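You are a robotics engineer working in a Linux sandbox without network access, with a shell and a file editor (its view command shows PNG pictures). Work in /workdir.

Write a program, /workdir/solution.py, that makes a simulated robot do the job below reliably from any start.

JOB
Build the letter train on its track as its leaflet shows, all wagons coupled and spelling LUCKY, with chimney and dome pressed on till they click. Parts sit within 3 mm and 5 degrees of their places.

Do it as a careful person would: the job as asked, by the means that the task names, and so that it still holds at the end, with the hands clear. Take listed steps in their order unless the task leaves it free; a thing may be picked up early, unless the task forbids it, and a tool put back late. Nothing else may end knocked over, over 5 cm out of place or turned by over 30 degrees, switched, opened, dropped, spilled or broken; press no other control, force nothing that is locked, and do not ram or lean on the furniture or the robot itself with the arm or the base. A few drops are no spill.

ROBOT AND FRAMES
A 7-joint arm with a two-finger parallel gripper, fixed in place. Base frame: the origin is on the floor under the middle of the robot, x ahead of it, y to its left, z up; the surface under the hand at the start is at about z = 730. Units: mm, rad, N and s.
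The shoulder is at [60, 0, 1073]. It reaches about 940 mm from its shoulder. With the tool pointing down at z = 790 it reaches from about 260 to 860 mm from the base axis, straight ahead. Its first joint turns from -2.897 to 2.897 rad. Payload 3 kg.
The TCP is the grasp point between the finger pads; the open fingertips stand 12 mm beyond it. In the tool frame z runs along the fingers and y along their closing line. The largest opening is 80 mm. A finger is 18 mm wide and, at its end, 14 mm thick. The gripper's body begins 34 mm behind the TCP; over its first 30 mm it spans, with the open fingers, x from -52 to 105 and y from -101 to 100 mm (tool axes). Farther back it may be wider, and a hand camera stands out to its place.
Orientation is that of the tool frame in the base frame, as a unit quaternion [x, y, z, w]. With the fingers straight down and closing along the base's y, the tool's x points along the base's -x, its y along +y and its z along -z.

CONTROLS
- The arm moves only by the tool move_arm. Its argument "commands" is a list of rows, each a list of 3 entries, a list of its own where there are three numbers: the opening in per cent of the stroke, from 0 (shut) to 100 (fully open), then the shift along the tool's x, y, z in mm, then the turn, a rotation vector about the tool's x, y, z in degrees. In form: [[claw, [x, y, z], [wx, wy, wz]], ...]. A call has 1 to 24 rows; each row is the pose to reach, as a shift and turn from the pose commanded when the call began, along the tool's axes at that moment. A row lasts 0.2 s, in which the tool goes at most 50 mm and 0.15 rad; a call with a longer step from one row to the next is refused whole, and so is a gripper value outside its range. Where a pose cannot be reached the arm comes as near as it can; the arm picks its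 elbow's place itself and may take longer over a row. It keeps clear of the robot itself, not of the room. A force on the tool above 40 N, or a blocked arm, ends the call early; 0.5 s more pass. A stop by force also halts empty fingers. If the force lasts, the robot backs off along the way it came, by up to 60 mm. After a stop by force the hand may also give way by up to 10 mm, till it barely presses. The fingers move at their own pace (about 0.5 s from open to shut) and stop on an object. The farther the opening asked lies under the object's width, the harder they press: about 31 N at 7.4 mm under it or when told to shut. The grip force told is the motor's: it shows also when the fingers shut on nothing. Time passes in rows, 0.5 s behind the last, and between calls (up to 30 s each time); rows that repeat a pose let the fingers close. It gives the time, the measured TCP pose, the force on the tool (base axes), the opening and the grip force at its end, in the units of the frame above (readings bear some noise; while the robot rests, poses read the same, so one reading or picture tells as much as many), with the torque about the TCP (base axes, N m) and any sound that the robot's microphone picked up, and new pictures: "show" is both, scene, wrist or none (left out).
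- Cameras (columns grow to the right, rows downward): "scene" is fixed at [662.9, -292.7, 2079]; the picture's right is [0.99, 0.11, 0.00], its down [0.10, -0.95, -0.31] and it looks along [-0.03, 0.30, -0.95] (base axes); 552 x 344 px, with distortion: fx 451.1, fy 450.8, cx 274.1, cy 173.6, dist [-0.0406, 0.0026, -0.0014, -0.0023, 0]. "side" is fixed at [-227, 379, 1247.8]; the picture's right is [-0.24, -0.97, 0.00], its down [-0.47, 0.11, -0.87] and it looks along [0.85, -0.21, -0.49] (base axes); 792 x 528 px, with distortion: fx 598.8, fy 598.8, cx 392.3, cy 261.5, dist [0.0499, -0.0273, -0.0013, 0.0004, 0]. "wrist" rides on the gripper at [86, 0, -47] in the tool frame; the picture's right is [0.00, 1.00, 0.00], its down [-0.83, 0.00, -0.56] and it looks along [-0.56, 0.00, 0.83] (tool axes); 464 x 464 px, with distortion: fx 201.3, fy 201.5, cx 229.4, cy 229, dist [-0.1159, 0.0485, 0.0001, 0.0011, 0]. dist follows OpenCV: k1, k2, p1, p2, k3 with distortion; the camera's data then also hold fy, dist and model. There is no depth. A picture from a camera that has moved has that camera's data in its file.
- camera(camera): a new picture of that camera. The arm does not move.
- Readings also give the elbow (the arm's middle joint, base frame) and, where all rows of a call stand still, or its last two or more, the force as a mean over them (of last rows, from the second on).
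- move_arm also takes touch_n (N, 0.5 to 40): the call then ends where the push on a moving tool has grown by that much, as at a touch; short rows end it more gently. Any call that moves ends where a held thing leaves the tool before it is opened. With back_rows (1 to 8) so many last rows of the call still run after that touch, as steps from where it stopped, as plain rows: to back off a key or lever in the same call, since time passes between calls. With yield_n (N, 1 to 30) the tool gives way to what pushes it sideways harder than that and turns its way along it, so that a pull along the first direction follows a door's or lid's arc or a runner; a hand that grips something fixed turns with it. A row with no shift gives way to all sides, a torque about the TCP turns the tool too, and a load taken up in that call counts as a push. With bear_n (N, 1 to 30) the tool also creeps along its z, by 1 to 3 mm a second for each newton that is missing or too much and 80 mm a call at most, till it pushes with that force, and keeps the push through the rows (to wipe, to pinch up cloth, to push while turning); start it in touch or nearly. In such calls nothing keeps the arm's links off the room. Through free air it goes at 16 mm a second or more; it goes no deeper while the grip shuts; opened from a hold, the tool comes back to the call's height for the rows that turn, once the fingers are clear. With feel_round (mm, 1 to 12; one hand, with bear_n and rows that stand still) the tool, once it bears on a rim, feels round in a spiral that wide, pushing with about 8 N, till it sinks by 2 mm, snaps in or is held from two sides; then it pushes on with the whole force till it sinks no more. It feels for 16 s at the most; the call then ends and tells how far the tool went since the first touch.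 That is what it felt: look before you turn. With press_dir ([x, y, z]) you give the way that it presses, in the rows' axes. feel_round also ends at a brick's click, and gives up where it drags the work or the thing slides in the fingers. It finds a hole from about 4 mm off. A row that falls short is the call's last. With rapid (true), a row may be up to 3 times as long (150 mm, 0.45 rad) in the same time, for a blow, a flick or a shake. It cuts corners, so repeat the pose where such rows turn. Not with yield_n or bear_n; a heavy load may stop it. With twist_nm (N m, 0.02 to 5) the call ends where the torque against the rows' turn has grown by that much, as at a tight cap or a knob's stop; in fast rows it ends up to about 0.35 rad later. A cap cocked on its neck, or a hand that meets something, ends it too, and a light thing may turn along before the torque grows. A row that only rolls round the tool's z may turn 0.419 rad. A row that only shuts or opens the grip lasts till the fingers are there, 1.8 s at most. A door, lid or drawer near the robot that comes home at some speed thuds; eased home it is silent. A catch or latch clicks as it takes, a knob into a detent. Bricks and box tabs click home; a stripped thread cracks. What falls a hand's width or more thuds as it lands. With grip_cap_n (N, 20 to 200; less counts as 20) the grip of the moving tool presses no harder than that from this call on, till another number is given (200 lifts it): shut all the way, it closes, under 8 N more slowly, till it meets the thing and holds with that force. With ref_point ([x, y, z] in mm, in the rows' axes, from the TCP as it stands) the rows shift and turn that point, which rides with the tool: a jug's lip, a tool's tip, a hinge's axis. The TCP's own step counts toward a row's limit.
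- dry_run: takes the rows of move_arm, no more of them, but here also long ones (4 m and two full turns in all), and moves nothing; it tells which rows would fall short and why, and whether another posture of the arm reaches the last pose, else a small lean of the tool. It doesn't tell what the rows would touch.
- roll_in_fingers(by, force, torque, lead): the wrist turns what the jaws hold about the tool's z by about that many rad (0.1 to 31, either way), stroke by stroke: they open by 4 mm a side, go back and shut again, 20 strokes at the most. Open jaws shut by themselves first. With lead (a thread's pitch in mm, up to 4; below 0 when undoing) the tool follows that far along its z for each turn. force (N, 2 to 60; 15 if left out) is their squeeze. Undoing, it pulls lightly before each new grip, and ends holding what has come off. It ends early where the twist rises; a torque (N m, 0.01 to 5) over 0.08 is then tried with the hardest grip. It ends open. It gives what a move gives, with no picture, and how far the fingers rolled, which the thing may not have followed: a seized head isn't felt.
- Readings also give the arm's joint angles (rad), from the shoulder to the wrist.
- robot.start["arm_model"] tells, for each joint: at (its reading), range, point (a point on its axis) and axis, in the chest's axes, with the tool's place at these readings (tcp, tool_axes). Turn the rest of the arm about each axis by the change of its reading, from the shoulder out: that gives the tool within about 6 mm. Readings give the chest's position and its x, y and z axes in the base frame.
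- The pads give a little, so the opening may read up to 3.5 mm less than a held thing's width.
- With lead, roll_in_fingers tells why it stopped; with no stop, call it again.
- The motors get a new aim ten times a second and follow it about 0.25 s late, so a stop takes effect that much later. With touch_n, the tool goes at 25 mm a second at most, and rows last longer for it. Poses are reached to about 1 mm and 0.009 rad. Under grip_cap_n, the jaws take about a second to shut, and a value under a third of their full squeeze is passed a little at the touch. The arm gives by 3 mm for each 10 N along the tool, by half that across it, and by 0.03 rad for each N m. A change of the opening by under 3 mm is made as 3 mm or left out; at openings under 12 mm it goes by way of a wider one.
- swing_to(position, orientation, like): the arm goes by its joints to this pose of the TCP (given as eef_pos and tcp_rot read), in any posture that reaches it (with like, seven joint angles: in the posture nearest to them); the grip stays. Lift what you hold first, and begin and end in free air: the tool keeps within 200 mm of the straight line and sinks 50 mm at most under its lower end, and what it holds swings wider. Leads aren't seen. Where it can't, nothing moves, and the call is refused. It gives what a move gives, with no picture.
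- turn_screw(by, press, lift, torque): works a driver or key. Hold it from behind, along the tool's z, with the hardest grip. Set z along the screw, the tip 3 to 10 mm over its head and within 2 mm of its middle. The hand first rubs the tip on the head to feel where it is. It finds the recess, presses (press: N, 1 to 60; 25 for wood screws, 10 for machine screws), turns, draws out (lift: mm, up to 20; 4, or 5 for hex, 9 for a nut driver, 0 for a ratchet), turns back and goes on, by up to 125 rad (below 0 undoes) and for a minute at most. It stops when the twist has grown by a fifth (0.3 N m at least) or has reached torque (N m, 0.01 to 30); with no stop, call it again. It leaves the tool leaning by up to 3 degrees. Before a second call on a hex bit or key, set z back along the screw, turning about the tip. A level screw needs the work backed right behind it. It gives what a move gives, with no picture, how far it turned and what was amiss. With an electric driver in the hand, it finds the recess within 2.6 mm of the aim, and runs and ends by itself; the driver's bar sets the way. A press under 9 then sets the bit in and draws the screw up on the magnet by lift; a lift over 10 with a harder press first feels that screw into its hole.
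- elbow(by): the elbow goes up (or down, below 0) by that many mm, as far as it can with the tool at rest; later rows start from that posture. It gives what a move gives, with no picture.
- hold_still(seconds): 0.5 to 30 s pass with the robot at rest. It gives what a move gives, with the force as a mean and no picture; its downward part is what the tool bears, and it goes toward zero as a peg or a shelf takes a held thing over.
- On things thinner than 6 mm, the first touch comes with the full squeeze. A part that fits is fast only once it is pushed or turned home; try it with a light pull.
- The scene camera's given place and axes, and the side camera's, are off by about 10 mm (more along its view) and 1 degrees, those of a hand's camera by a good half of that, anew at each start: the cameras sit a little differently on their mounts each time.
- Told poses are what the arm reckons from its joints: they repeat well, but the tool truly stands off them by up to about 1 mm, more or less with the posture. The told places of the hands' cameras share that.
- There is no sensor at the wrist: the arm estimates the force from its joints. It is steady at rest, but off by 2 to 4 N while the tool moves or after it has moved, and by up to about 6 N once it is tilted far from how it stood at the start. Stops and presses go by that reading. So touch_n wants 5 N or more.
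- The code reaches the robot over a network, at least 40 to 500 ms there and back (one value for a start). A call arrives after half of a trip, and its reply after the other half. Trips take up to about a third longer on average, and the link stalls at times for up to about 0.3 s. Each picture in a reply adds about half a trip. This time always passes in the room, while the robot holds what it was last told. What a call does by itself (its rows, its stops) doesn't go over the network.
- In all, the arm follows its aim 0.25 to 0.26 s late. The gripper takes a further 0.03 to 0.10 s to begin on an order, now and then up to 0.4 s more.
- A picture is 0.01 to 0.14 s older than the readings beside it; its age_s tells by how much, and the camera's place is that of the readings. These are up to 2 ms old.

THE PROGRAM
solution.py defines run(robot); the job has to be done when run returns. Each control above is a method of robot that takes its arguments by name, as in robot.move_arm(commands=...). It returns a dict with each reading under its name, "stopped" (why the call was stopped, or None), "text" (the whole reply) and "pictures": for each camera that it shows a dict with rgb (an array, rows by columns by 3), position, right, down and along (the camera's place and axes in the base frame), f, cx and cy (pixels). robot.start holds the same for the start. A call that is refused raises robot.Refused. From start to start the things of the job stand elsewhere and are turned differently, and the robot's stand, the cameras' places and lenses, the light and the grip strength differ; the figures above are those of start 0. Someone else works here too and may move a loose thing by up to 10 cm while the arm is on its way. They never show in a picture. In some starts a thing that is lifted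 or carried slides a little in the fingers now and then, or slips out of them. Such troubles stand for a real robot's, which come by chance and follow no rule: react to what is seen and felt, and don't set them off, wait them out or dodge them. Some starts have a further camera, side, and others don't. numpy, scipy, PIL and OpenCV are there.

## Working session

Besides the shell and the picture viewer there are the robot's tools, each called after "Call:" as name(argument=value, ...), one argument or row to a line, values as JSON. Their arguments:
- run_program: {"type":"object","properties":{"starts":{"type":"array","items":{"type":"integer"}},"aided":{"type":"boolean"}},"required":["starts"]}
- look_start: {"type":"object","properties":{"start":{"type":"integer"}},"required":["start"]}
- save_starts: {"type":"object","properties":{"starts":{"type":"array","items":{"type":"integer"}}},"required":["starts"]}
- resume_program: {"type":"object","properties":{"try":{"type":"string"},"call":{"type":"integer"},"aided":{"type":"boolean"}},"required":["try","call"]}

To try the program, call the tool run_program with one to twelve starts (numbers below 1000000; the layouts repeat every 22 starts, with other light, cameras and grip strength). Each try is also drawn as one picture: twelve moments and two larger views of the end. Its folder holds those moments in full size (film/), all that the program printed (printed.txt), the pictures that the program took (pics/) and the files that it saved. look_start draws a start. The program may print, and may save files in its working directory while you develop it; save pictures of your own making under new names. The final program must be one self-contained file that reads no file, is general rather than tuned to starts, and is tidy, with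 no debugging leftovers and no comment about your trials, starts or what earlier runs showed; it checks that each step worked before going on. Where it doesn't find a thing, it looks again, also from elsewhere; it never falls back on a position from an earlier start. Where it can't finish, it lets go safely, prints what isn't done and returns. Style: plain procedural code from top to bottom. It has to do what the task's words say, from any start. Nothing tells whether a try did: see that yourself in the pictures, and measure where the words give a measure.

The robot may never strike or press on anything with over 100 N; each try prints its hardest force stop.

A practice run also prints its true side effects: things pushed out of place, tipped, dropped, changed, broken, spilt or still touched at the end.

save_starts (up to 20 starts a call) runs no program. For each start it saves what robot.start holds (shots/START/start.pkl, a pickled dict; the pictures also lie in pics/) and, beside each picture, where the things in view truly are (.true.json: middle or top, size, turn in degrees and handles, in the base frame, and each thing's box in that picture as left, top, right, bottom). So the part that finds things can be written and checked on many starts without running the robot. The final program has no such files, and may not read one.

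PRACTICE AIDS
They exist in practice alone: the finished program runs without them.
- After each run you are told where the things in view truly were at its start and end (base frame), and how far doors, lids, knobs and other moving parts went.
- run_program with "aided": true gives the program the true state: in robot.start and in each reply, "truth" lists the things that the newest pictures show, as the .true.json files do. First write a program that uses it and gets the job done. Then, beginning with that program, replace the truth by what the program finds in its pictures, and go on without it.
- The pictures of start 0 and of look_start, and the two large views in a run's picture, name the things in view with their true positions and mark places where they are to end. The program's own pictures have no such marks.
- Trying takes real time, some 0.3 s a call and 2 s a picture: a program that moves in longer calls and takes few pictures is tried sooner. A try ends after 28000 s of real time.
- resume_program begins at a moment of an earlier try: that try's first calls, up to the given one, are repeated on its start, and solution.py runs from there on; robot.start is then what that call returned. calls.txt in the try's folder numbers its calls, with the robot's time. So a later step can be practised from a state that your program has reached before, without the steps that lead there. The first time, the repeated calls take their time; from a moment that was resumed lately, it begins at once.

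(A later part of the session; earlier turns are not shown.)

```bash
cd /workdir && cat src/d_arm.py src/e_look.py
```

```text
# ---------------------------------------------------------------- the arm and the room it has

MAP_CORNER, MAP_CELL, MAP_SIZE = np.array([-1000., -1200.]), 1.25, 1920


def make_arm(start):
    model = start["arm_model"]
    chest = frame(start["chest position"], np.array(start["chest axes"]).T)
    points = apply(chest, model["point"])
    tool = chest @ frame(model["tcp"], Rotation.from_matrix(np.array(model["tool_axes"]).T).as_matrix())
    return Bag(at=np.array(model["at"]), limits=np.array(model["range"]).T, points=points, tool=tool,
               axes=unit(np.array(model["axis"]) @ chest[:3, :3].T), shoulder=points[0])


def forward(arm, joints):
    """For rows of joint angles: the tool's poses, how each joint would move it, and the wrist's centre."""
    link, points, axes = frame(np.zeros((len(joints), 3))), [], []
    for point, axis, change in zip(arm.points, arm.axes, (joints - arm.at).T):
        points.append(apply(link, point))
        axes.append(link[:, :3, :3] @ axis)
        swing = rotation_of(change[:, None] * axis)
        link = link @ frame(point - swing @ point, swing)
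    tools, points, axes = link @ arm.tool, np.stack(points, 1), np.stack(axes, 1)
    return tools, np.concatenate([np.cross(axes, tools[:, None, :3, 3] - points) / 300, axes], 2), points[:, 5]


def converge(arm, goals, joints):
    """Joint angles for a stack of tool poses, found from a guess; and a strain that is inf where there are none."""
    low, high = arm.limits
    damping = np.diag([1e-4, 1e-4, .1, 1e-4, .005, 1e-4, 1e-4])
    for _ in range(20):
        tools, rates, _ = forward(arm, joints)
        miss = np.c_[(goals[:, :3, 3] - tools[:, :3, 3]) / 300,
                     vector_of(goals[:, :3, :3] @ np.swapaxes(tools[:, :3, :3], 1, 2))]
        step = np.linalg.solve(rates @ np.swapaxes(rates, 1, 2) + damping, rates @ miss[..., None])[..., 0]
        joints = joints + step / np.maximum(np.abs(step).max(1, keepdims=True) / .5, 1)
        joints[:, 3] = np.maximum(joints[:, 3], .62)
    joints[:, 6] = (joints[:, 6] - low[6]) % (2 * np.pi) + low[6]
    spare = np.minimum(joints - low, high - joints).min(1)
    strain = (4 * np.maximum(1 - joints[:, 3], 0) + 4 * np.maximum(.4 - spare, 0) + 1.5 * np.abs(joints[:, 2])
              + .3 * np.abs(joints[:, 4]) + 2 * np.maximum(.3 - np.abs(joints[:, 5]), 0))
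    return joints, np.where((length(miss) < .003) & (spare > .1), strain, np.inf)


def solve_joints(arm, goals):
    """Elbow-up joint angles for a stack of tool poses, and their strain."""
    wrists = goals[:, :3, 3] - 207 * goals[:, :3, 2] - arm.shoulder
    bearing = np.arctan2(wrists[:, 1], wrists[:, 0])
    local = rotation_of(-bearing[:, None] * Z) @ goals[:, :3, :3]
    spin = np.arctan2(local[:, 1, 0] + local[:, 0, 1], local[:, 1, 1] - local[:, 0, 0])
    roll = np.arctan2(local[:, 1, 2], -local[:, :, 2] @ unit((1, 0, .55)))
    guess = np.tile([0, .4, 0, 1.7, 0, 1.04, 0], (len(goals), 1))
    guess[:, 0], guess[:, 6] = bearing, spin
    joints, strain = converge(arm, goals, guess)
    again = np.flatnonzero((strain > 1) & (goals[:, 2, 2] > -.94))
    guess[:, 4], guess[:, 5], guess[:, 6] = roll, .6, spin - .8 * roll
    other, other_strain = converge(arm, goals[again], guess[again])
    better = other_strain < strain[again]
    joints[again[better]], strain[again[better]] = other[better], other_strain[better]
    return joints, strain


def hand_solids(opening, margin=0.0):
    """Both fingers and the gripper's body in the tool frame."""
    solids = []
    for side in (-1, 1):
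        def section(inner, outer, half, z):
            return rect(-half - margin, half + margin, side * (opening / 2 + inner - margin),
                        side * (opening / 2 + outer + margin), z)
        solids += [loft([section(0, 14, 9, 12), section(0, 14, 9, -6)]),
                   loft([section(5, 15, 9, -6), section(12, 27, 10.5, -24)]),
                   loft([section(5, 27, 10.5, -24), section(5, 27, 10.5, -34)])]
    return solids + [box(-19 - margin, 19 + margin, -103 - margin, 103 + margin, -130, -34 + margin)]


def make_hand():
    """Points on one finger, and on all that rides above the fingers."""
    z, across, deep = grid((12, 9, 5, 1, -3, -6, -10, -15, -20, -24, -34), np.linspace(-1, 1, 5), np.linspace(0, 1, 4)).T
    half, inner, outer = (np.interp(z, (-24, -7, -6), sizes) for sizes in ((10.5, 9, 9), (12, 5, 0), (27, 15, 14)))
    finger = np.c_[across * half, inner + deep * (outer - inner), z]
    body = join("pale", hand_solids(0, 3)[6:] + [
        box(-56, -20, -20, 20, -88, -40), box(20, 70, -12, 12, -105, -60), box(68, 110, -22, 22, -90, -34),
        lathe((0, 0, 0), Z, [(-290, 55), (-100, 50)])])
    near, far = sample_skin(body, 7).points, sample_skin(body, 18).points
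    return Bag(finger=finger, body=np.vstack([near[near[:, 2] > -62], far[far[:, 2] <= -62]]))


def hand_points(cell, opening):
    finger = cell.hand.finger + Y * opening / 2
    return np.vstack([finger, finger * (1, -1, 1), cell.hand.body])


def map_cells(points):
    cells = np.clip(((points[..., :2] - MAP_CORNER) / MAP_CELL).astype(int), 0, MAP_SIZE - 1)
    return cells[..., 0], cells[..., 1]


def map_heights(cell, margin, without=()):
    """The height of whatever stands within margin of each place."""
    heights = np.full((MAP_SIZE, MAP_SIZE), cell.table, np.float32)
    for thing in cell.things:
        if thing.pose is not None and thing is not cell.held and not any(thing is other for other in without):
            points = apply(thing.pose, thing.model.skin.points)
            np.maximum.at(heights, map_cells(points), points[:, 2].astype(np.float32))
    cv2.circle(heights, [int(index) for index in map_cells(cell.arm.shoulder)[::-1]], int(150 / MAP_CELL), 1300, -1)
    size = 2 * round(margin / MAP_CELL) + 1
    return cv2.dilate(heights, cv2.getStructuringElement(cv2.MORPH_ELLIPSE, (size, size)))


def headroom(heights, poses, points):
    """How far the lowest of the points stays above the map, for each of a stack of poses."""
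    rooms = [np.zeros(0)]
    for first in range(0, len(poses), 200):
        moved = apply(poses[first:first + 200], points)
        rooms.append((moved[..., 2] - heights[map_cells(moved)]).min(1))
    return np.concatenate(rooms)


def lose(thing):
    thing.last_seen, thing.pose, thing.seated = apply(thing.pose, thing.model.middle), None, False


def note(cell, reply):
    cell.reply, cell.joints, cell.width = reply, np.array(reply["joint angles"]), reply["width"]
    cell.tool = frame(reply["eef_pos"], Rotation.from_quat(reply["tcp_rot"]).as_matrix())
    cell.clicked |= any(sound in reply["text"] for sound in ("snap", "click"))
    if cell.held and cell.width < 4:
        lose(cell.held)
        cell.held = None
    if cell.held:
        cell.held.pose = cell.tool @ cell.in_hand


def follow(cell, poses, **options):
    """Moves the tool through the poses, one to a row. False if the move was cut short."""
    origin, held = cell.tool, cell.held
    for first in range(0, len(poses), 24):
        stretch = np.array(poses[first:first + 24])
        rows = [[cell.opening * 1.25, step[:3].tolist(), np.degrees(step[3:]).tolist()]
                for step in untwist(inverse(origin) @ stretch)]
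        note(cell, cell.robot.move_arm(commands=rows, **options))
        origin = stretch[-1]
        if cell.reply["stopped"] or cell.held is not held or gap(origin, cell.tool)[0] > 12:
            return False
    return True


def line(start, end, stride):
    """Poses at even steps on the straight way from start to end."""
    distance, angle = gap(start, end)
    count = int(max(distance / stride, angle / min(stride, 7))) + 1
    shares = np.arange(1, count + 1)[:, None] / count
    swing = vector_of(start[:3, :3].T @ end[:3, :3])
    return frame(start[:3, 3] + shares * (end[:3, 3] - start[:3, 3]), start[:3, :3] @ rotation_of(shares * swing))


def glide(cell, goal, stride=20, **options):
    return follow(cell, line(cell.tool, goal, stride), **options)


def set_opening(cell, opening):
    if opening != cell.opening:
        cell.opening = opening
        follow(cell, [cell.tool])


def thin_out(poses):
    """As few of the closely spaced poses as the length of a row allows."""
    kept = [poses[0]]
    for pose, following in zip(poses[1:], poses[2:]):
        distance, angle = gap(kept[-1], following)
        if distance > 42 or angle > 7.5:
            kept.append(pose)
    return kept[1:] + [poses[-1]]


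def carried_points(cell):
    """Points on the hand and on what it holds, in the tool frame."""
    load = [apply(cell.in_hand, cell.held.model.probes.points)] if cell.held else []
    return np.vstack([hand_points(cell, cell.width)] + load)


def route(cell, goal, joints):
    """Poses from here to goal: straight up, across as low as there is room, and straight down."""
    heights, points = map_heights(cell, 9), carried_points(cell)
    shares = np.linspace(0, 1, 8 + int(np.abs(joints - cell.joints) @ (50, 50, 50, 40, 25, 25, 20)))[:, None]
    way = forward(cell.arm, cell.joints + shares * (joints - cell.joints))[0]
    misses = untwist(inverse(way[[0, -1]]) @ (cell.tool, goal))
    way = way @ twist(misses[0] + shares * (misses[1] - misses[0]))
    inward = unit((cell.arm.shoulder - way[:, :3, 3]) * (1, 1, 0)) * np.sin(np.pi * shares)
    ways = [shifted(way, bow * inward) for bow in (0, 50, 110)]
    needs = [way[:, 2, 3] + 9 - headroom(heights, way, points) for way in ways]
    best = np.argmin([need.max() + 20 * bow for bow, need in enumerate(needs)])
    across, short = ways[best], needs[best] > way[:, 2, 3]
    if not short.any():
        return thin_out(across) + [goal]
    across[:, 2, 3] = np.maximum(across[:, 2, 3], needs[best][short].max())
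    return [*line(cell.tool, across[0], 30), across[0], *thin_out(across), across[-1], *line(across[-1], goal, 30), goal]


def turn_joints(cell, joints):
    """Takes the arm to these joint angles, in short swings. False if the robot finds no way."""
    for way in np.linspace(cell.joints, joints, 2 + int(np.abs(joints - cell.joints)[:4].max() / .8))[1:]:
        pose = forward(cell.arm, way[None])[0][0]
        try:
            note(cell, cell.robot.swing_to(position=pose[:3, 3].tolist(), like=way.tolist(),
                                           orientation=Rotation.from_matrix(pose[:3, :3]).as_quat().tolist()))
        except cell.robot.Refused:
            return False
    return True


def swing(cell, goal, joints):
    """Goes high up, and by the joints to above goal, so that the arm takes about that posture.

    If the forearm is caught behind the post on the robot's stand, it is raised and brought round on the inside.
    """
    glide(cell, shifted(cell.tool, Z * max(TABLE + 260 - cell.tool[2, 3], 1)))
    above = shifted(goal, Z * max(TABLE + 260 - goal[2, 3], 1))
    (end,), (strain,) = converge(cell.arm, above[None], joints[None])
    if np.isfinite(strain) and not turn_joints(cell, end) and cell.joints[1] < -.3 and not cell.held:
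        pivot = frame(cell.arm.shoulder)
        follow(cell, pivot @ frame(rotation=turn(Z, np.arange(3, 22, 3))) @ inverse(pivot) @ cell.tool)
        raised = np.r_[cell.joints[:3], 1.1, cell.joints[4:]]
        for way in (raised, np.r_[.6, -.6, 0, 1.3, 0, end[5:]], np.r_[.6, end[1:]], end):
            turn_joints(cell, way)


def travel(cell, goal, joints):
    """Takes the tool to goal, by way of a swing where the arm's posture is in the way. True if it gets there."""
    held = cell.held
    for attempt in range(2):
        if attempt or cell.joints[1] < 0:
            swing(cell, goal, joints)
        follow(cell, route(cell, goal, joints))
        if cell.held is not held or length(cell.reply["contact_force"]) > 20:
            return False
        if gap(cell.tool, goal)[0] < 5 and gap(cell.tool, goal)[1] < 2:
            return True
    return False


def settle(cell, goal, point, within, away=Z):
    """Brings a point that rides with the tool to within that distance of where goal puts it.

    The joints stick a little, so each correction comes in by the same small loop.
    """
    aside = unit(np.cross(Z, goal[:3, 3] - cell.arm.shoulder))
    loop = [shifted(goal, by * away + out * aside) for by, out in ((9, 2), (9, 2), (7, 0), (3.5, 0), (0, 0))]
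    for _ in range(5):
        follow(cell, loop)
        if length(np.cross(apply(cell.tool, point) - apply(goal, point), away)) < within and gap(cell.tool, goal)[1] < .8:
            break


# ---------------------------------------------------------------- looking

STATIONS = np.array([(-440, -150), (-235, -150), (-30, -150), (175, -150), (380, -150), (540, -120), (400, 20),
                     (130, 0), (-130, 0), (-400, 20), (-600, -150)])


def take_view(cell):
    view = make_view(cell.robot.camera(camera="wrist")["pictures"]["wrist"])
    view.width = cell.width
    return prepare(cell, view)


def inspect(cell, target, distance, count, earlier=()):
    """Pictures of a point from about that distance, from sides that differ as much as the arm allows."""
    bearing, rise, offset, scale = grid(np.arange(0, 360, 15), (35, 50, 65, 80), (6, 22, 38), (1, 1.4)).T
    lean = 90 - rise - offset
    rotations = turn(Z, bearing) @ turn(Y, 180 - lean)
    sights = rotations @ np.stack([-np.sin(np.radians(offset)), 0 * offset, np.cos(np.radians(offset))], 1)[..., None]
    sights = sights[..., 0]
    eyes = target - sights * distance * scale[:, None]
    poses = frame(eyes - rotations @ cell.lens[:3, 3], rotations)
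    joints, strain = solve_joints(cell.arm, poses)
    heights = map_heights(cell, 10)
    way = target + np.linspace(.3, .7, 20)[:, None, None] * (eyes - target)
    hidden = (way[..., 2] < heights[map_cells(way)] - 12).any(0)
    cost = strain + np.abs(lean) / 50 + np.abs(rise - 52) / 50 + 2 * (scale - 1) + 2 * hidden
    cost[headroom(heights, poses, carried_points(cell)) < 14] = np.inf
    used, views = [unit(target - view.told[:3, 3]) for view in earlier], []
    for _ in range(count + 3):
        if len(views) == count or not np.isfinite(cost).any():
            break
        alike = np.max([np.maximum(sights @ sight, .45) for sight in used], 0) if used else 0
        best = np.argmin(cost + 6 * alike + .25 * length(joints - cell.joints))
        cost[best] = np.inf
        if travel(cell, poses[best], joints[best]):
            views.append(take_view(cell))
            used.append(sights[best])
    return views


def parts_of(cell):
    return [thing for thing in cell.things if not thing.model.flat]


def middle_of(thing):
    return apply(thing.pose, thing.model.middle)


def is_sound(fit):
    return fit is not None and fit.edges > .45 and (fit.paint > .15 or fit.shown < .15 or fit.edges > .6)


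def is_belied(fit):
    """Whether the pictures show the place of a thing, and not the thing."""
    return fit is not None and fit.shown > .3 and fit.paint < 0 and fit.edges < .45


def refit(cell, thing, views, firm=None, reaches=(5, 4, 3, 2, 2)):
    """A fit of a thing about where it is thought to be; None if the views don't show that place."""
    model, others = thing.model, placed(cell, thing)
    views = facing(views, model, thing.pose, 6)
    if views:
        pose = refine(model, thing.pose, views, others, firm, reaches)
        return judge(model, pose, views, others, gather_evidence(views, model, others))


def update(cell, thing, views, firm=None):
    """Corrects a thing's pose from the views; False if they don't bear it out."""
    fit = refit(cell, thing, views, firm)
    if is_sound(fit):
        thing.pose = fit.pose
    return is_sound(fit)


def hold_of(thing):
    """How firmly a thing that others sit on is held to its known pose."""
    return stiffness((.3, 1, .4), (.1, .05, .15)) if thing.model.flat else stiffness((1.5, 1.5, .4), (.5, .5, 1.5))


def examine(cell, part, expected=False):
    """Takes close pictures of a part and finds anew how it lies. Gives the views, or None if the part is lost."""
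    model, others, place = part.model, placed(cell, part), middle_of(part)
    set_opening(cell, 80)
    views = inspect(cell, place, 105 + model.radius, 3)
    fits = [refit(cell, part, views)]
    if not (expected and is_sound(fits[0]) and fits[0].edges > .6):
        fits.append(search_near(model, place, views, others, gather_evidence(views, model, others)))
    fit = max(filter(None, fits), key=lambda fit: fit.merit, default=None)
    if not is_sound(fit):
        return lose(part)
    part.pose = fit.pose
    return views


def find_bench(cell):
    """The track's rough place, as a frame that has the robot on its -y side. None if no picture shows it."""
    span = np.arange(-900, 901, 40)
    guesses = level_poses(frame(Z * TABLE), span, span, np.arange(0, 360, 12))
    guesses = guesses[np.abs(length(guesses[:, :2, 3]) - 600) < 330]
    pictures = list(cell.robot.start["pictures"].values())
    for bearing in (40, -10, -60, 90, None):
        views = [make_view(picture) for picture in pictures]
        for view in views:
            view.hidden = np.zeros(view.image.shape[:2], bool)
            label_pixels(view, find_white([view]))
        pose, share = find_flat(cell.models["track"], views, guesses, [])
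        if share > .13:
            return pose @ frame(rotation=turn(Z, 180 * (apply(inverse(pose), cell.arm.shoulder)[1] > 0)))
        if bearing is not None:
            lookout = frame(rotation=turn(Z, bearing)) @ frame((430, 0, 1150), turn(Y, 180) @ turn(Z, 180))
            travel(cell, lookout, solve_joints(cell.arm, lookout[None])[0][0])
            pictures = [cell.robot.camera(camera=name)["pictures"][name] for name in ("scene", "wrist")]


def tour(cell, stations):
    """Pictures of these (x, y) of the bench."""
    return [view for x, y in stations for view in inspect(cell, apply(cell.bench, (x, y, 25)), 260, 3)]


def find_furniture(cell, views):
    """Finds the track, the two boards and the leaflet. False if one of them doesn't show."""
    def find(name, xs, ys, headings=np.arange(-18, 19, 6)):
        thing = named(cell, name)[0]
        model, others = thing.model, placed(cell, thing)
        pose, share = find_flat(model, views, level_poses(cell.bench, xs, ys, headings), others)
        thing.pose = refine(model, pose, facing(views, model, pose, 8), others, LEVEL, (8, 6, 4, 3))
        shares.append(share)
        return apply(inverse(cell.bench), thing.pose[:3, 3])[0]

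    shares, xs, ys = [], np.arange(-600, 401, 25), np.arange(-300, -80, 25)
    find("track", np.arange(-140, 141, 20), np.arange(-120, 121, 20), (-12, 0, 12, 168, 180, 192))
    one = find("engine board", xs, ys)
    between = (one + find("engine board", xs[np.abs(xs - one) > 340], ys)) / 2
    find("engine board", between - np.arange(150, 301, 25), ys)
    find("letter board", between + np.arange(150, 301, 25), ys)
    find("leaflet", np.arange(-300, 301, 25), np.arange(20, 260, 20))
    return min(shares[:-1]) > .08 and shares[-1] > .02


def take_stock(cell, views):
    """Drops the poses that the views speak against, and searches them for every part that is missing."""
    for part in parts_of(cell):
        if part.pose is not None and part is not cell.held and is_belied(refit(cell, part, views)):
            lose(part)
    for part in parts_of(cell):
        if part.pose is None:
            fit = search(cell, part, views)
            if fit and fit.edges > .2 and fit.merit > 0:
                part.pose, part.doubtful = fit.pose, fit.edges < .55 or fit.paint < .3
    for part in parts_of(cell):
        if part.pose is not None and part.doubtful:
            part.doubtful = False
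            examine(cell, part)


def survey(cell):
    """Finds all things, and learns how the hand camera sits. False if the track can't be found."""
    cell.bench = find_bench(cell)
    if cell.bench is None:
        return False
    things = cell.things
    cell.things = [Bag(model=cell.models["leaflet"], pose=cell.bench @ frame((x, 60, 0))) for x in (-200, 200)]
    cell.things += [Bag(model=join_slab(), pose=cell.bench @ frame((x, y, 0))) for x, y in grid((-400, 0, 400), [-150])]
    views = tour(cell, STATIONS[:5])
    cell.things = things
    cell.white, cell.mount = find_white(views), mount_from_pads(cell, views)
    if not find_furniture(cell, [prepare(cell, view) for view in views]):
        return False
    refine_mount(cell, views, (5, 4, 3, 3, 2, 2))
    take_stock(cell, [prepare(cell, view) for view in views])
    return True


def join_slab():
    return Bag(skin=Bag(points=grid(np.arange(-200, 200, 8), np.arange(-220, 220, 8), [80])), paint=None)


def look_for(cell, part):
    """Looks for a lost part: around where it was last seen, then all over the bench and beyond. True if found."""
    set_opening(cell, 80)
    stations = list(STATIONS)
    if part.last_seen is not None:
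        last = apply(inverse(cell.bench), part.last_seen)[:2]
        stations = [last] + sorted(stations, key=lambda station: length(station - last))
    for station in stations:
        take_stock(cell, tour(cell, [station]))
        if part.pose is not None:
            return True
    return False


def named(cell, name):
    return [thing for thing in cell.things if thing.name == name]
```

```bash
cd /workdir && cat src/f_plan.py
```

```text
# ---------------------------------------------------------------- grips and plans

def sample_grips(model):
    """Tool poses on a part at which both pads hold it, with the width held, the opening needed and a cost."""
    centre = model.middle * Z
    reach = 6 * int(length(model.corners - centre).max() / 6 + 3)
    span = np.arange(-reach, reach + 1)
    cells, pad = grid(span, span), grid(np.arange(-8, 9), np.arange(-8, 9))
    off_grooves = (np.abs(pad) > 2).all(1)
    x, z = grid(span[12:-12:1 if model.round else 2], span[12:-12:1 if model.round else 2]).T.astype(int) + reach
    ceiling = np.interp(span - span[x, None], (-21, -20, 23, 24, 64, 65), (-40, -34, -34, -60, -60, -34))
    found = []
    for closing in (Y, Z, -Z) if model.round else (Y, -Y, X, -X, Z, -Z):
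        along = Y if closing[2] else -Z
        down = np.c_[np.cross(closing, along), closing, along]
        origins = centre + cells @ down[:, ::2].T
        faces = np.array([100 - cast(model, origins + 100 * way, -way)[0].clip(0, 200) for way in (closing, -closing)])
        for pitch in turn(Y, np.arange(0, 1 if model.round and closing[2] else 360, 15)):
            source = np.clip(np.round(cells @ pitch[::2, ::2].T) + reach, 0, 2 * reach).astype(int)
            relief = faces[:, source @ (len(span), 1)].reshape(2, len(span), -1)
            inner, outer, shank, channel = (ndimage.maximum_filter(relief, (1, *size))
                                            for size in ((13, 13), (21, 21), (25, 29), (25, 1)))
            top, nearest = inner[:, x, z], np.where(relief[0] > -99, span, 999).min(1)
            channel = np.maximum.accumulate(channel, 2)[:, x, z + 11]
            opening = top.sum(0) + 2 * (channel - top).max(0) + 9
            fits = ((outer[:, x, z] - top < .9) & (shank[:, x, np.maximum(z - 23, 0)] - top < 3.5)).all(0)
            fits &= (top.sum(0) > 8) & (opening < 79) & (nearest - span[z, None] > ceiling).all(1)
            under = relief[:, x[fits, None] + pad[:, 0].astype(int), z[fits, None] + pad[:, 1].astype(int)]
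            touch = (under > top[:, fits, None] - .4).all(0)
            share = touch / np.maximum(touch.sum(1, keepdims=True), 1)
            middle = share @ pad
            spread = np.einsum("nk,ki,kj->nij", share, pad, pad) - middle[:, :, None] * middle[:, None]
            narrow, wide = np.sqrt(np.abs(np.linalg.eigvalsh(spread)) + 1e-6).T
            local = np.c_[span[x], (top[0] - top[1]) / 2, span[z]][fits]
            contact = centre + (local + np.insert(middle, 1, 0, 1)) @ (down @ pitch).T
            cost = 4 / wide + 2 / (narrow + 1) + length(middle) / 5 + length(contact[:, :2]) / 12 + contact[:, 2] / 60
            cost += 3 * (wide < 2.2) + np.where((touch & off_grooves).sum(1) > 2, 0, np.inf)
            poses = frame(centre + (local - 3 * Z) @ (down @ pitch).T, down @ pitch)
            good = choice_of_grips(model, poses, opening[fits], cost)
            found.append((poses[good], top.sum(0)[fits][good], opening[fits][good], cost[good], 0 * good + len(found)))
    return Bag(**dict(zip(("poses", "widths", "openings", "costs", "kinds"), map(np.concatenate, zip(*found)))))


def floor_room(model, poses, openings):
    """For each way in which a part can lie or stand: how far the fingertips of each grip stay above the floor."""
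    floors = np.vstack([model.rests, model.tilts, [np.eye(4)]]) @ model.twins[::12 if model.round else 1, None]
    tools = floors.reshape(-1, 1, 4, 4) @ poses
    return tools[..., 2, 3] + 12 * tools[..., 2, 2] - 9 * np.abs(tools[..., 2, 0]) - (openings / 2 + 14) * np.abs(tools[..., 2, 1])


def choice_of_grips(model, poses, openings, costs):
    """Of grips from one direction: a spread of the firm ones, and the firmest for each two ways that the part can lie."""
    order = np.argsort(costs)[:(costs < 10).sum()]
    firm = order[costs[order] < min(costs.min(initial=9) + 2, 6.5)]
    chosen = [firm[::1 + len(firm) // 50], order[::1 + len(order) // 15]]
    rooms = floor_room(model, poses[order], openings[order])
    for one, other in combinations([*(rooms > 2.2), *(rooms > 4)], 2):
        chosen.append(order[one & other][:1])
    return np.unique(np.concatenate(chosen))


def some(grips, index):
    return Bag(**{key: values[index] for key, values in vars(grips).items()})


def sample_rests(model):
    """The ways in which a part lies still, as poses on the plane z = 0."""
    centre = np.average(model.skin.points, 0, model.skin.areas)
    tipped = turn(Z, np.arange(0, 360, 30)) @ turn(X, 14) @ -Z
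    rests = np.zeros((0, 4, 4))
    faces = ConvexHull(model.corners - centre).equations
    for down in faces[np.argsort(-faces[:, 3]), :3]:
        rotation = Rotation.align_vectors(-Z, down)[0].as_matrix()
        points = (model.corners - centre) @ rotation.T
        height = -points[:, 2].min()
        known = (rests[:, 2, :3] @ model.twins[:, :3, :3] @ -down > .95).any()
        square = np.abs(down).max() > .9 and down[2] < .5
        if square and not known and ((points @ tipped.T).max(0) > height - .05).all():
            rests = np.concatenate([rests, frame(Z * height - rotation @ centre, rotation)[None]])
    return steadied(model, rests)


def sample_tilts(model):
    """Slanted poses from which a round part falls into one of its rests, and the number of that rest."""
    centre = np.average(model.skin.points, 0, model.skin.areas)
    tilts, rests = np.zeros((0, 4, 4)), []
    for number, rest in enumerate(model.rests if model.round else ()):
        for way in (Y,) if rest[2, 2] > .9 else (Y, -Y):
            rotations = turn(way, np.arange(0, 56)) @ rest[:3, :3]
            heights = -(rotations @ (model.corners - centre).T)[:, 2].min(1)
            safe = int(.55 * heights.argmax())
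            if safe > 10:
                tilts = np.vstack([tilts, [frame(Z * heights[safe] - rotations[safe] @ centre, rotations[safe])]])
                rests.append(number)
    return tilts, rests


def steadied(model, poses):
    """Spins a round part about its axis, so that its y is level."""
    spin = np.degrees(np.arctan2(poses[..., 2, 1], poses[..., 2, 0]))
    return poses @ frame(rotation=turn(Z, spin)) if model.round else poses


def finger_room(cell, heights, tools, openings, step):
    fingers = [tools @ frame(side * Y * openings[:, None] / 2, turn(Z, 90 - 90 * side)) for side in (1, -1)]
    return np.minimum(*(headroom(heights, finger, cell.hand.finger[::step]) for finger in fingers))


def hand_room(cell, heights, tools, openings, step=1):
    """How far the hand stays above the map in each pose; step thins out the points tested."""
    return np.minimum(finger_room(cell, heights, tools, openings, step), headroom(heights, tools, cell.hand.body[::step]))


def rate_grips(cell, model, poses, grips, maps, rough=False):
    """For each pose of a part and each grip: the best way for the arm to be there, and its cost (inf if none)."""
    twins = model.twins[::6 if rough and model.round else 1]
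    tools = (steadied(model, poses)[:, None] @ twins)[:, None] @ grips.poses[:, None]
    shape, tools = tools.shape[:3], tools.reshape(-1, 4, 4)
    widths, openings = (np.broadcast_to(values[:, None], shape).ravel() for values in (grips.widths, grips.openings))
    lean = np.degrees(np.arccos(np.clip(-tools[:, 2, 2], -1, 1)))
    index = np.flatnonzero((lean < 77) & (np.abs(tools[:, 2, 1]) < .75))
    for back, spread, step in ((0, openings, 23), (0, widths, 1), (0, openings, 1), (15, openings, 3),
                               (35, openings, 3), (55, openings, 3)):
        index = index[hand_room(cell, maps.tight, tools[index] @ frame(-back * Z), spread[index], step) > 1.2]
    costs, joints = np.full(len(tools), np.inf), np.zeros((len(tools), 7))
    joints[index], strain = solve_joints(cell.arm, tools[index])
    index, strain = index[np.isfinite(strain)], strain[np.isfinite(strain)]
    room = hand_room(cell, maps.wide, tools[index], openings[index], 2)
    costs[index] = strain + (lean[index] / 40) ** 2 + np.clip(4 - room, 0, 6) / 4
    wrists = forward(cell.arm, joints[index])[2]
    costs[index[wrists[:, 2] < maps.coarse[map_cells(wrists)] + 70]] = np.inf
    for tool in cell.shunned:
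        distance, angle = gap(tools[index], tool)
        costs[index] += 4 * ((distance < 25) & (angle < 22))
    best = costs.reshape(shape).argmin(2) + np.arange(shape[0] * shape[1]).reshape(shape[:2]) * shape[2]
    return Bag(costs=costs[best], tools=tools[best], joints=joints[best])


def map_room(cell, without):
    tight, wide = map_heights(cell, 2, without), map_heights(cell, 6, without)
    return Bag(tight=tight, wide=wide, coarse=cv2.dilate(wide, np.ones((101, 101))))


def parking_places(cell, part):
    """Places at which a part could be put down for a while: the boards' free slots, and their near edges.

    At an edge the hand can lean low, because it hangs out over the table. Each place names the one it settles in.
    """
    model, places = part.model, []
    tight, wide = map_heights(cell, 8, [part]), map_heights(cell, 26, [part])
    for board in (thing for thing in placed(cell) if thing.model.paint == BOARD):
        top, half = board.pose[2, 3] + BOARD_TOP, board.model.high[0] - model.radius - 8
        for (number, rest), heading in product(enumerate(model.rests), frame(rotation=turn(Z, np.arange(0, 360, 30)))):
            poses = heading @ np.vstack([[rest], model.tilts[np.equal(model.tilted, number)]])
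            corners = apply(poses[0], model.corners)
            y = board.model.low[1] + 7 + 5 * model.round - corners[corners[:, 2] < 1, 1].min()
            spots = frame(grid(np.linspace(-half, half, 9), [y], [BOARD_TOP]))
            spots = spots[tight[map_cells(apply(board.pose @ spots @ poses[0], model.probes.points))].max(1) < top + 3]
            for spot in spots[np.unique(np.linspace(0, len(spots) - 1, min(len(spots), 3 - model.round)).astype(int))]:
                places += [Bag(base=board, offset=offset, entry=0, settles=len(places)) for offset in spot @ poses]
        for (x, size), heading in product(board.model.slots, (0, 180)):
            if size == model.tenon and wide[map_cells(apply(board.pose, (x, 51, 0)))] < top + 3:
                places.append(Bag(base=board, offset=frame((x, 51, BOARD_TOP), turn(Z, heading)), entry=10, settles=len(places)))
    return places


def poses_of(places):
    return np.array([place.base.pose @ place.offset for place in places])


def rate_picks(cell, part, grips, maps, twists):
    """Like rate_grips for a part as it lies, but also for grips that turn it a little as the fingers close."""
    middle = apply(part.pose, part.model.middle)
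    poses = frame(middle, turn(Z, np.array(twists))) @ frame(-middle) @ part.pose
    ways = []
    for degrees, pose in zip(twists, poses):
        wider = some(grips, slice(None))
        wider.openings = np.minimum(grips.openings + abs(degrees) * .8, 80)
        way = some(rate_grips(cell, part.model, pose[None], wider, maps), 0)
        way.openings, way.twists = wider.openings, degrees + 0 * wider.openings
        if degrees:
            index = np.flatnonzero(np.isfinite(way.costs))
            x, y, z = np.moveaxis(apply(inverse(way.tools[index]) @ part.pose, part.model.probes.points), -1, 0)
            struck = ((np.abs(x) < 13) & (z < 15) & (np.abs(y) > way.openings[index, None] / 2 - 4)) | (z < -31)
            way.costs[index] += np.where(struck.any(1), np.inf, 2 + abs(degrees) / 8)
        ways.append(way)
    best = np.argmin([way.costs for way in ways], 0), np.arange(len(grips.costs))
    return Bag(**{key: np.array([vars(way)[key] for way in ways])[best] for key in vars(ways[0])})


def shortlist(model, usable):
    """For each direction of the hand and each two situations, the best grip that would do in both."""
    grips = model.grips
    order, chosen = np.argsort(grips.costs), []
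    for first, second in combinations([*usable, *(floor_room(model, grips.poses, grips.openings) > 2.2)], 2):
        both = order[(first & second)[order]]
        chosen.append(both[np.unique(grips.kinds[both], return_index=True)[1]])
    return np.unique(np.concatenate(chosen))


def direct_costs(cell, part, seat, maps):
    """For each grip: how the part would be picked, and the cost of taking it on to its seat."""
    grips = grips_of(part.model)
    onward = rate_grips(cell, part.model, poses_of([seat]), grips, maps).costs[0] if seat else grips.costs + np.inf
    return rate_picks(cell, part, grips, maps, (0,)), onward


def plan_move(cell, part, seat, maps, keep_off=None):
    """The first grip on a part's way to its seat, and the places at which it may be set down.

    Where one grip can't take it there, the way leads over the boards, where the part is gripped anew.
    Without a seat, the part is just put out of the way, far from the point keep_off.
    """
    model, places = part.model, [seat] if seat else []
    pick, onward = direct_costs(cell, part, seat, maps)
    grips, remaining = model.grips, np.zeros(len(places))
    if (pick.costs + grips.costs + onward).min() > 9:
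        pick = rate_picks(cell, part, grips, maps, (0,) if model.round else (0, -15, 15, -30, 30, -45, 45))
        parkings = parking_places(cell, part)
        if parkings and np.isfinite(pick.costs).any():
            index = shortlist(model, [np.isfinite(pick.costs), np.isfinite(onward)])
            there = rate_grips(cell, model, poses_of(parkings), some(grips, index), maps, rough=True).costs
            ahead = np.array([np.inf if seat else 3 - place.entry / 4 for place in parkings])
            if keep_off is not None:
                ahead[length(poses_of(parkings)[:, :3, 3] - keep_off) < 220] = np.inf
            for _ in range(4):
                if seat:
                    leaving = 3 + (there + (grips.costs + onward)[index]).min(1, initial=np.inf)
                    ahead = np.minimum(ahead, leaving[[place.settles for place in parkings]])
                onward[index] = np.minimum(onward[index], (there + ahead[:, None]).min(0))
            places, remaining = places + parkings, np.r_[remaining, ahead]
    total = pick.costs + grips.costs + onward
    best = total.argmin()
    if np.isfinite(total[best]):
        return Bag(grip=some(grips, [best]), pick=some(pick, best), cost=total[best], places=places, remaining=remaining)


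def blockers(cell, part, seat):
    """The loose parts that would be in the hand's way, if the part were moved as though they weren't there."""
    loose = [other for other in parts_of(cell) if other.pose is not None and not other.seated and other is not part]
    maps = map_room(cell, [part] + loose)
    plan = plan_move(cell, part, seat, maps)
    if plan is None:
        return []
    place = choose_place(cell, part, plan, plan.grip, maps)
    ends = np.array([plan.pick.tools] + [place.base.pose @ place.offset @ plan.grip.poses[0]] * (place.asked is seat))
    tools = np.vstack([ends @ frame(-back * Z) for back in (0, 25, 55)])
    points = np.vstack([hand_points(cell, plan.pick.openings), apply(inverse(plan.grip.poses[0]), part.model.probes.points)])
    hand = apply(tools, points).reshape(-1, 3)

    def touched(other):
        outline = apply(other.pose, other.model.probes.points)
        return (outline[:, 2] + 3 > np.array([hand[near, 2].min(initial=np.inf) for near in
                                              KDTree(hand[:, :2]).query_ball_point(outline[:, :2], 7)])).any()
    return list(filter(touched, loose))


def choose_place(cell, part, plan, grip, maps):
    """The best of a plan's places for a part held in this grip, with the tool's pose and the joints for it."""
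    ways = rate_grips(cell, part.model, poses_of(plan.places), grip, maps)
    best = (ways.costs[:, 0] + plan.remaining).argmin()
    if np.isfinite(ways.costs[best, 0]):
        place, way = plan.places[best], some(ways, (best, 0))
        offset = inverse(place.base.pose) @ way.tools @ inverse(grip.poses[0])
        return Bag(base=place.base, offset=offset, entry=place.entry, joints=way.joints, asked=place)


def grips_of(model):
    if model.grips is None:
        model.rests = sample_rests(model)
        model.tilts, model.tilted = sample_tilts(model)
        model.grips = sample_grips(model)
    return model.grips
```

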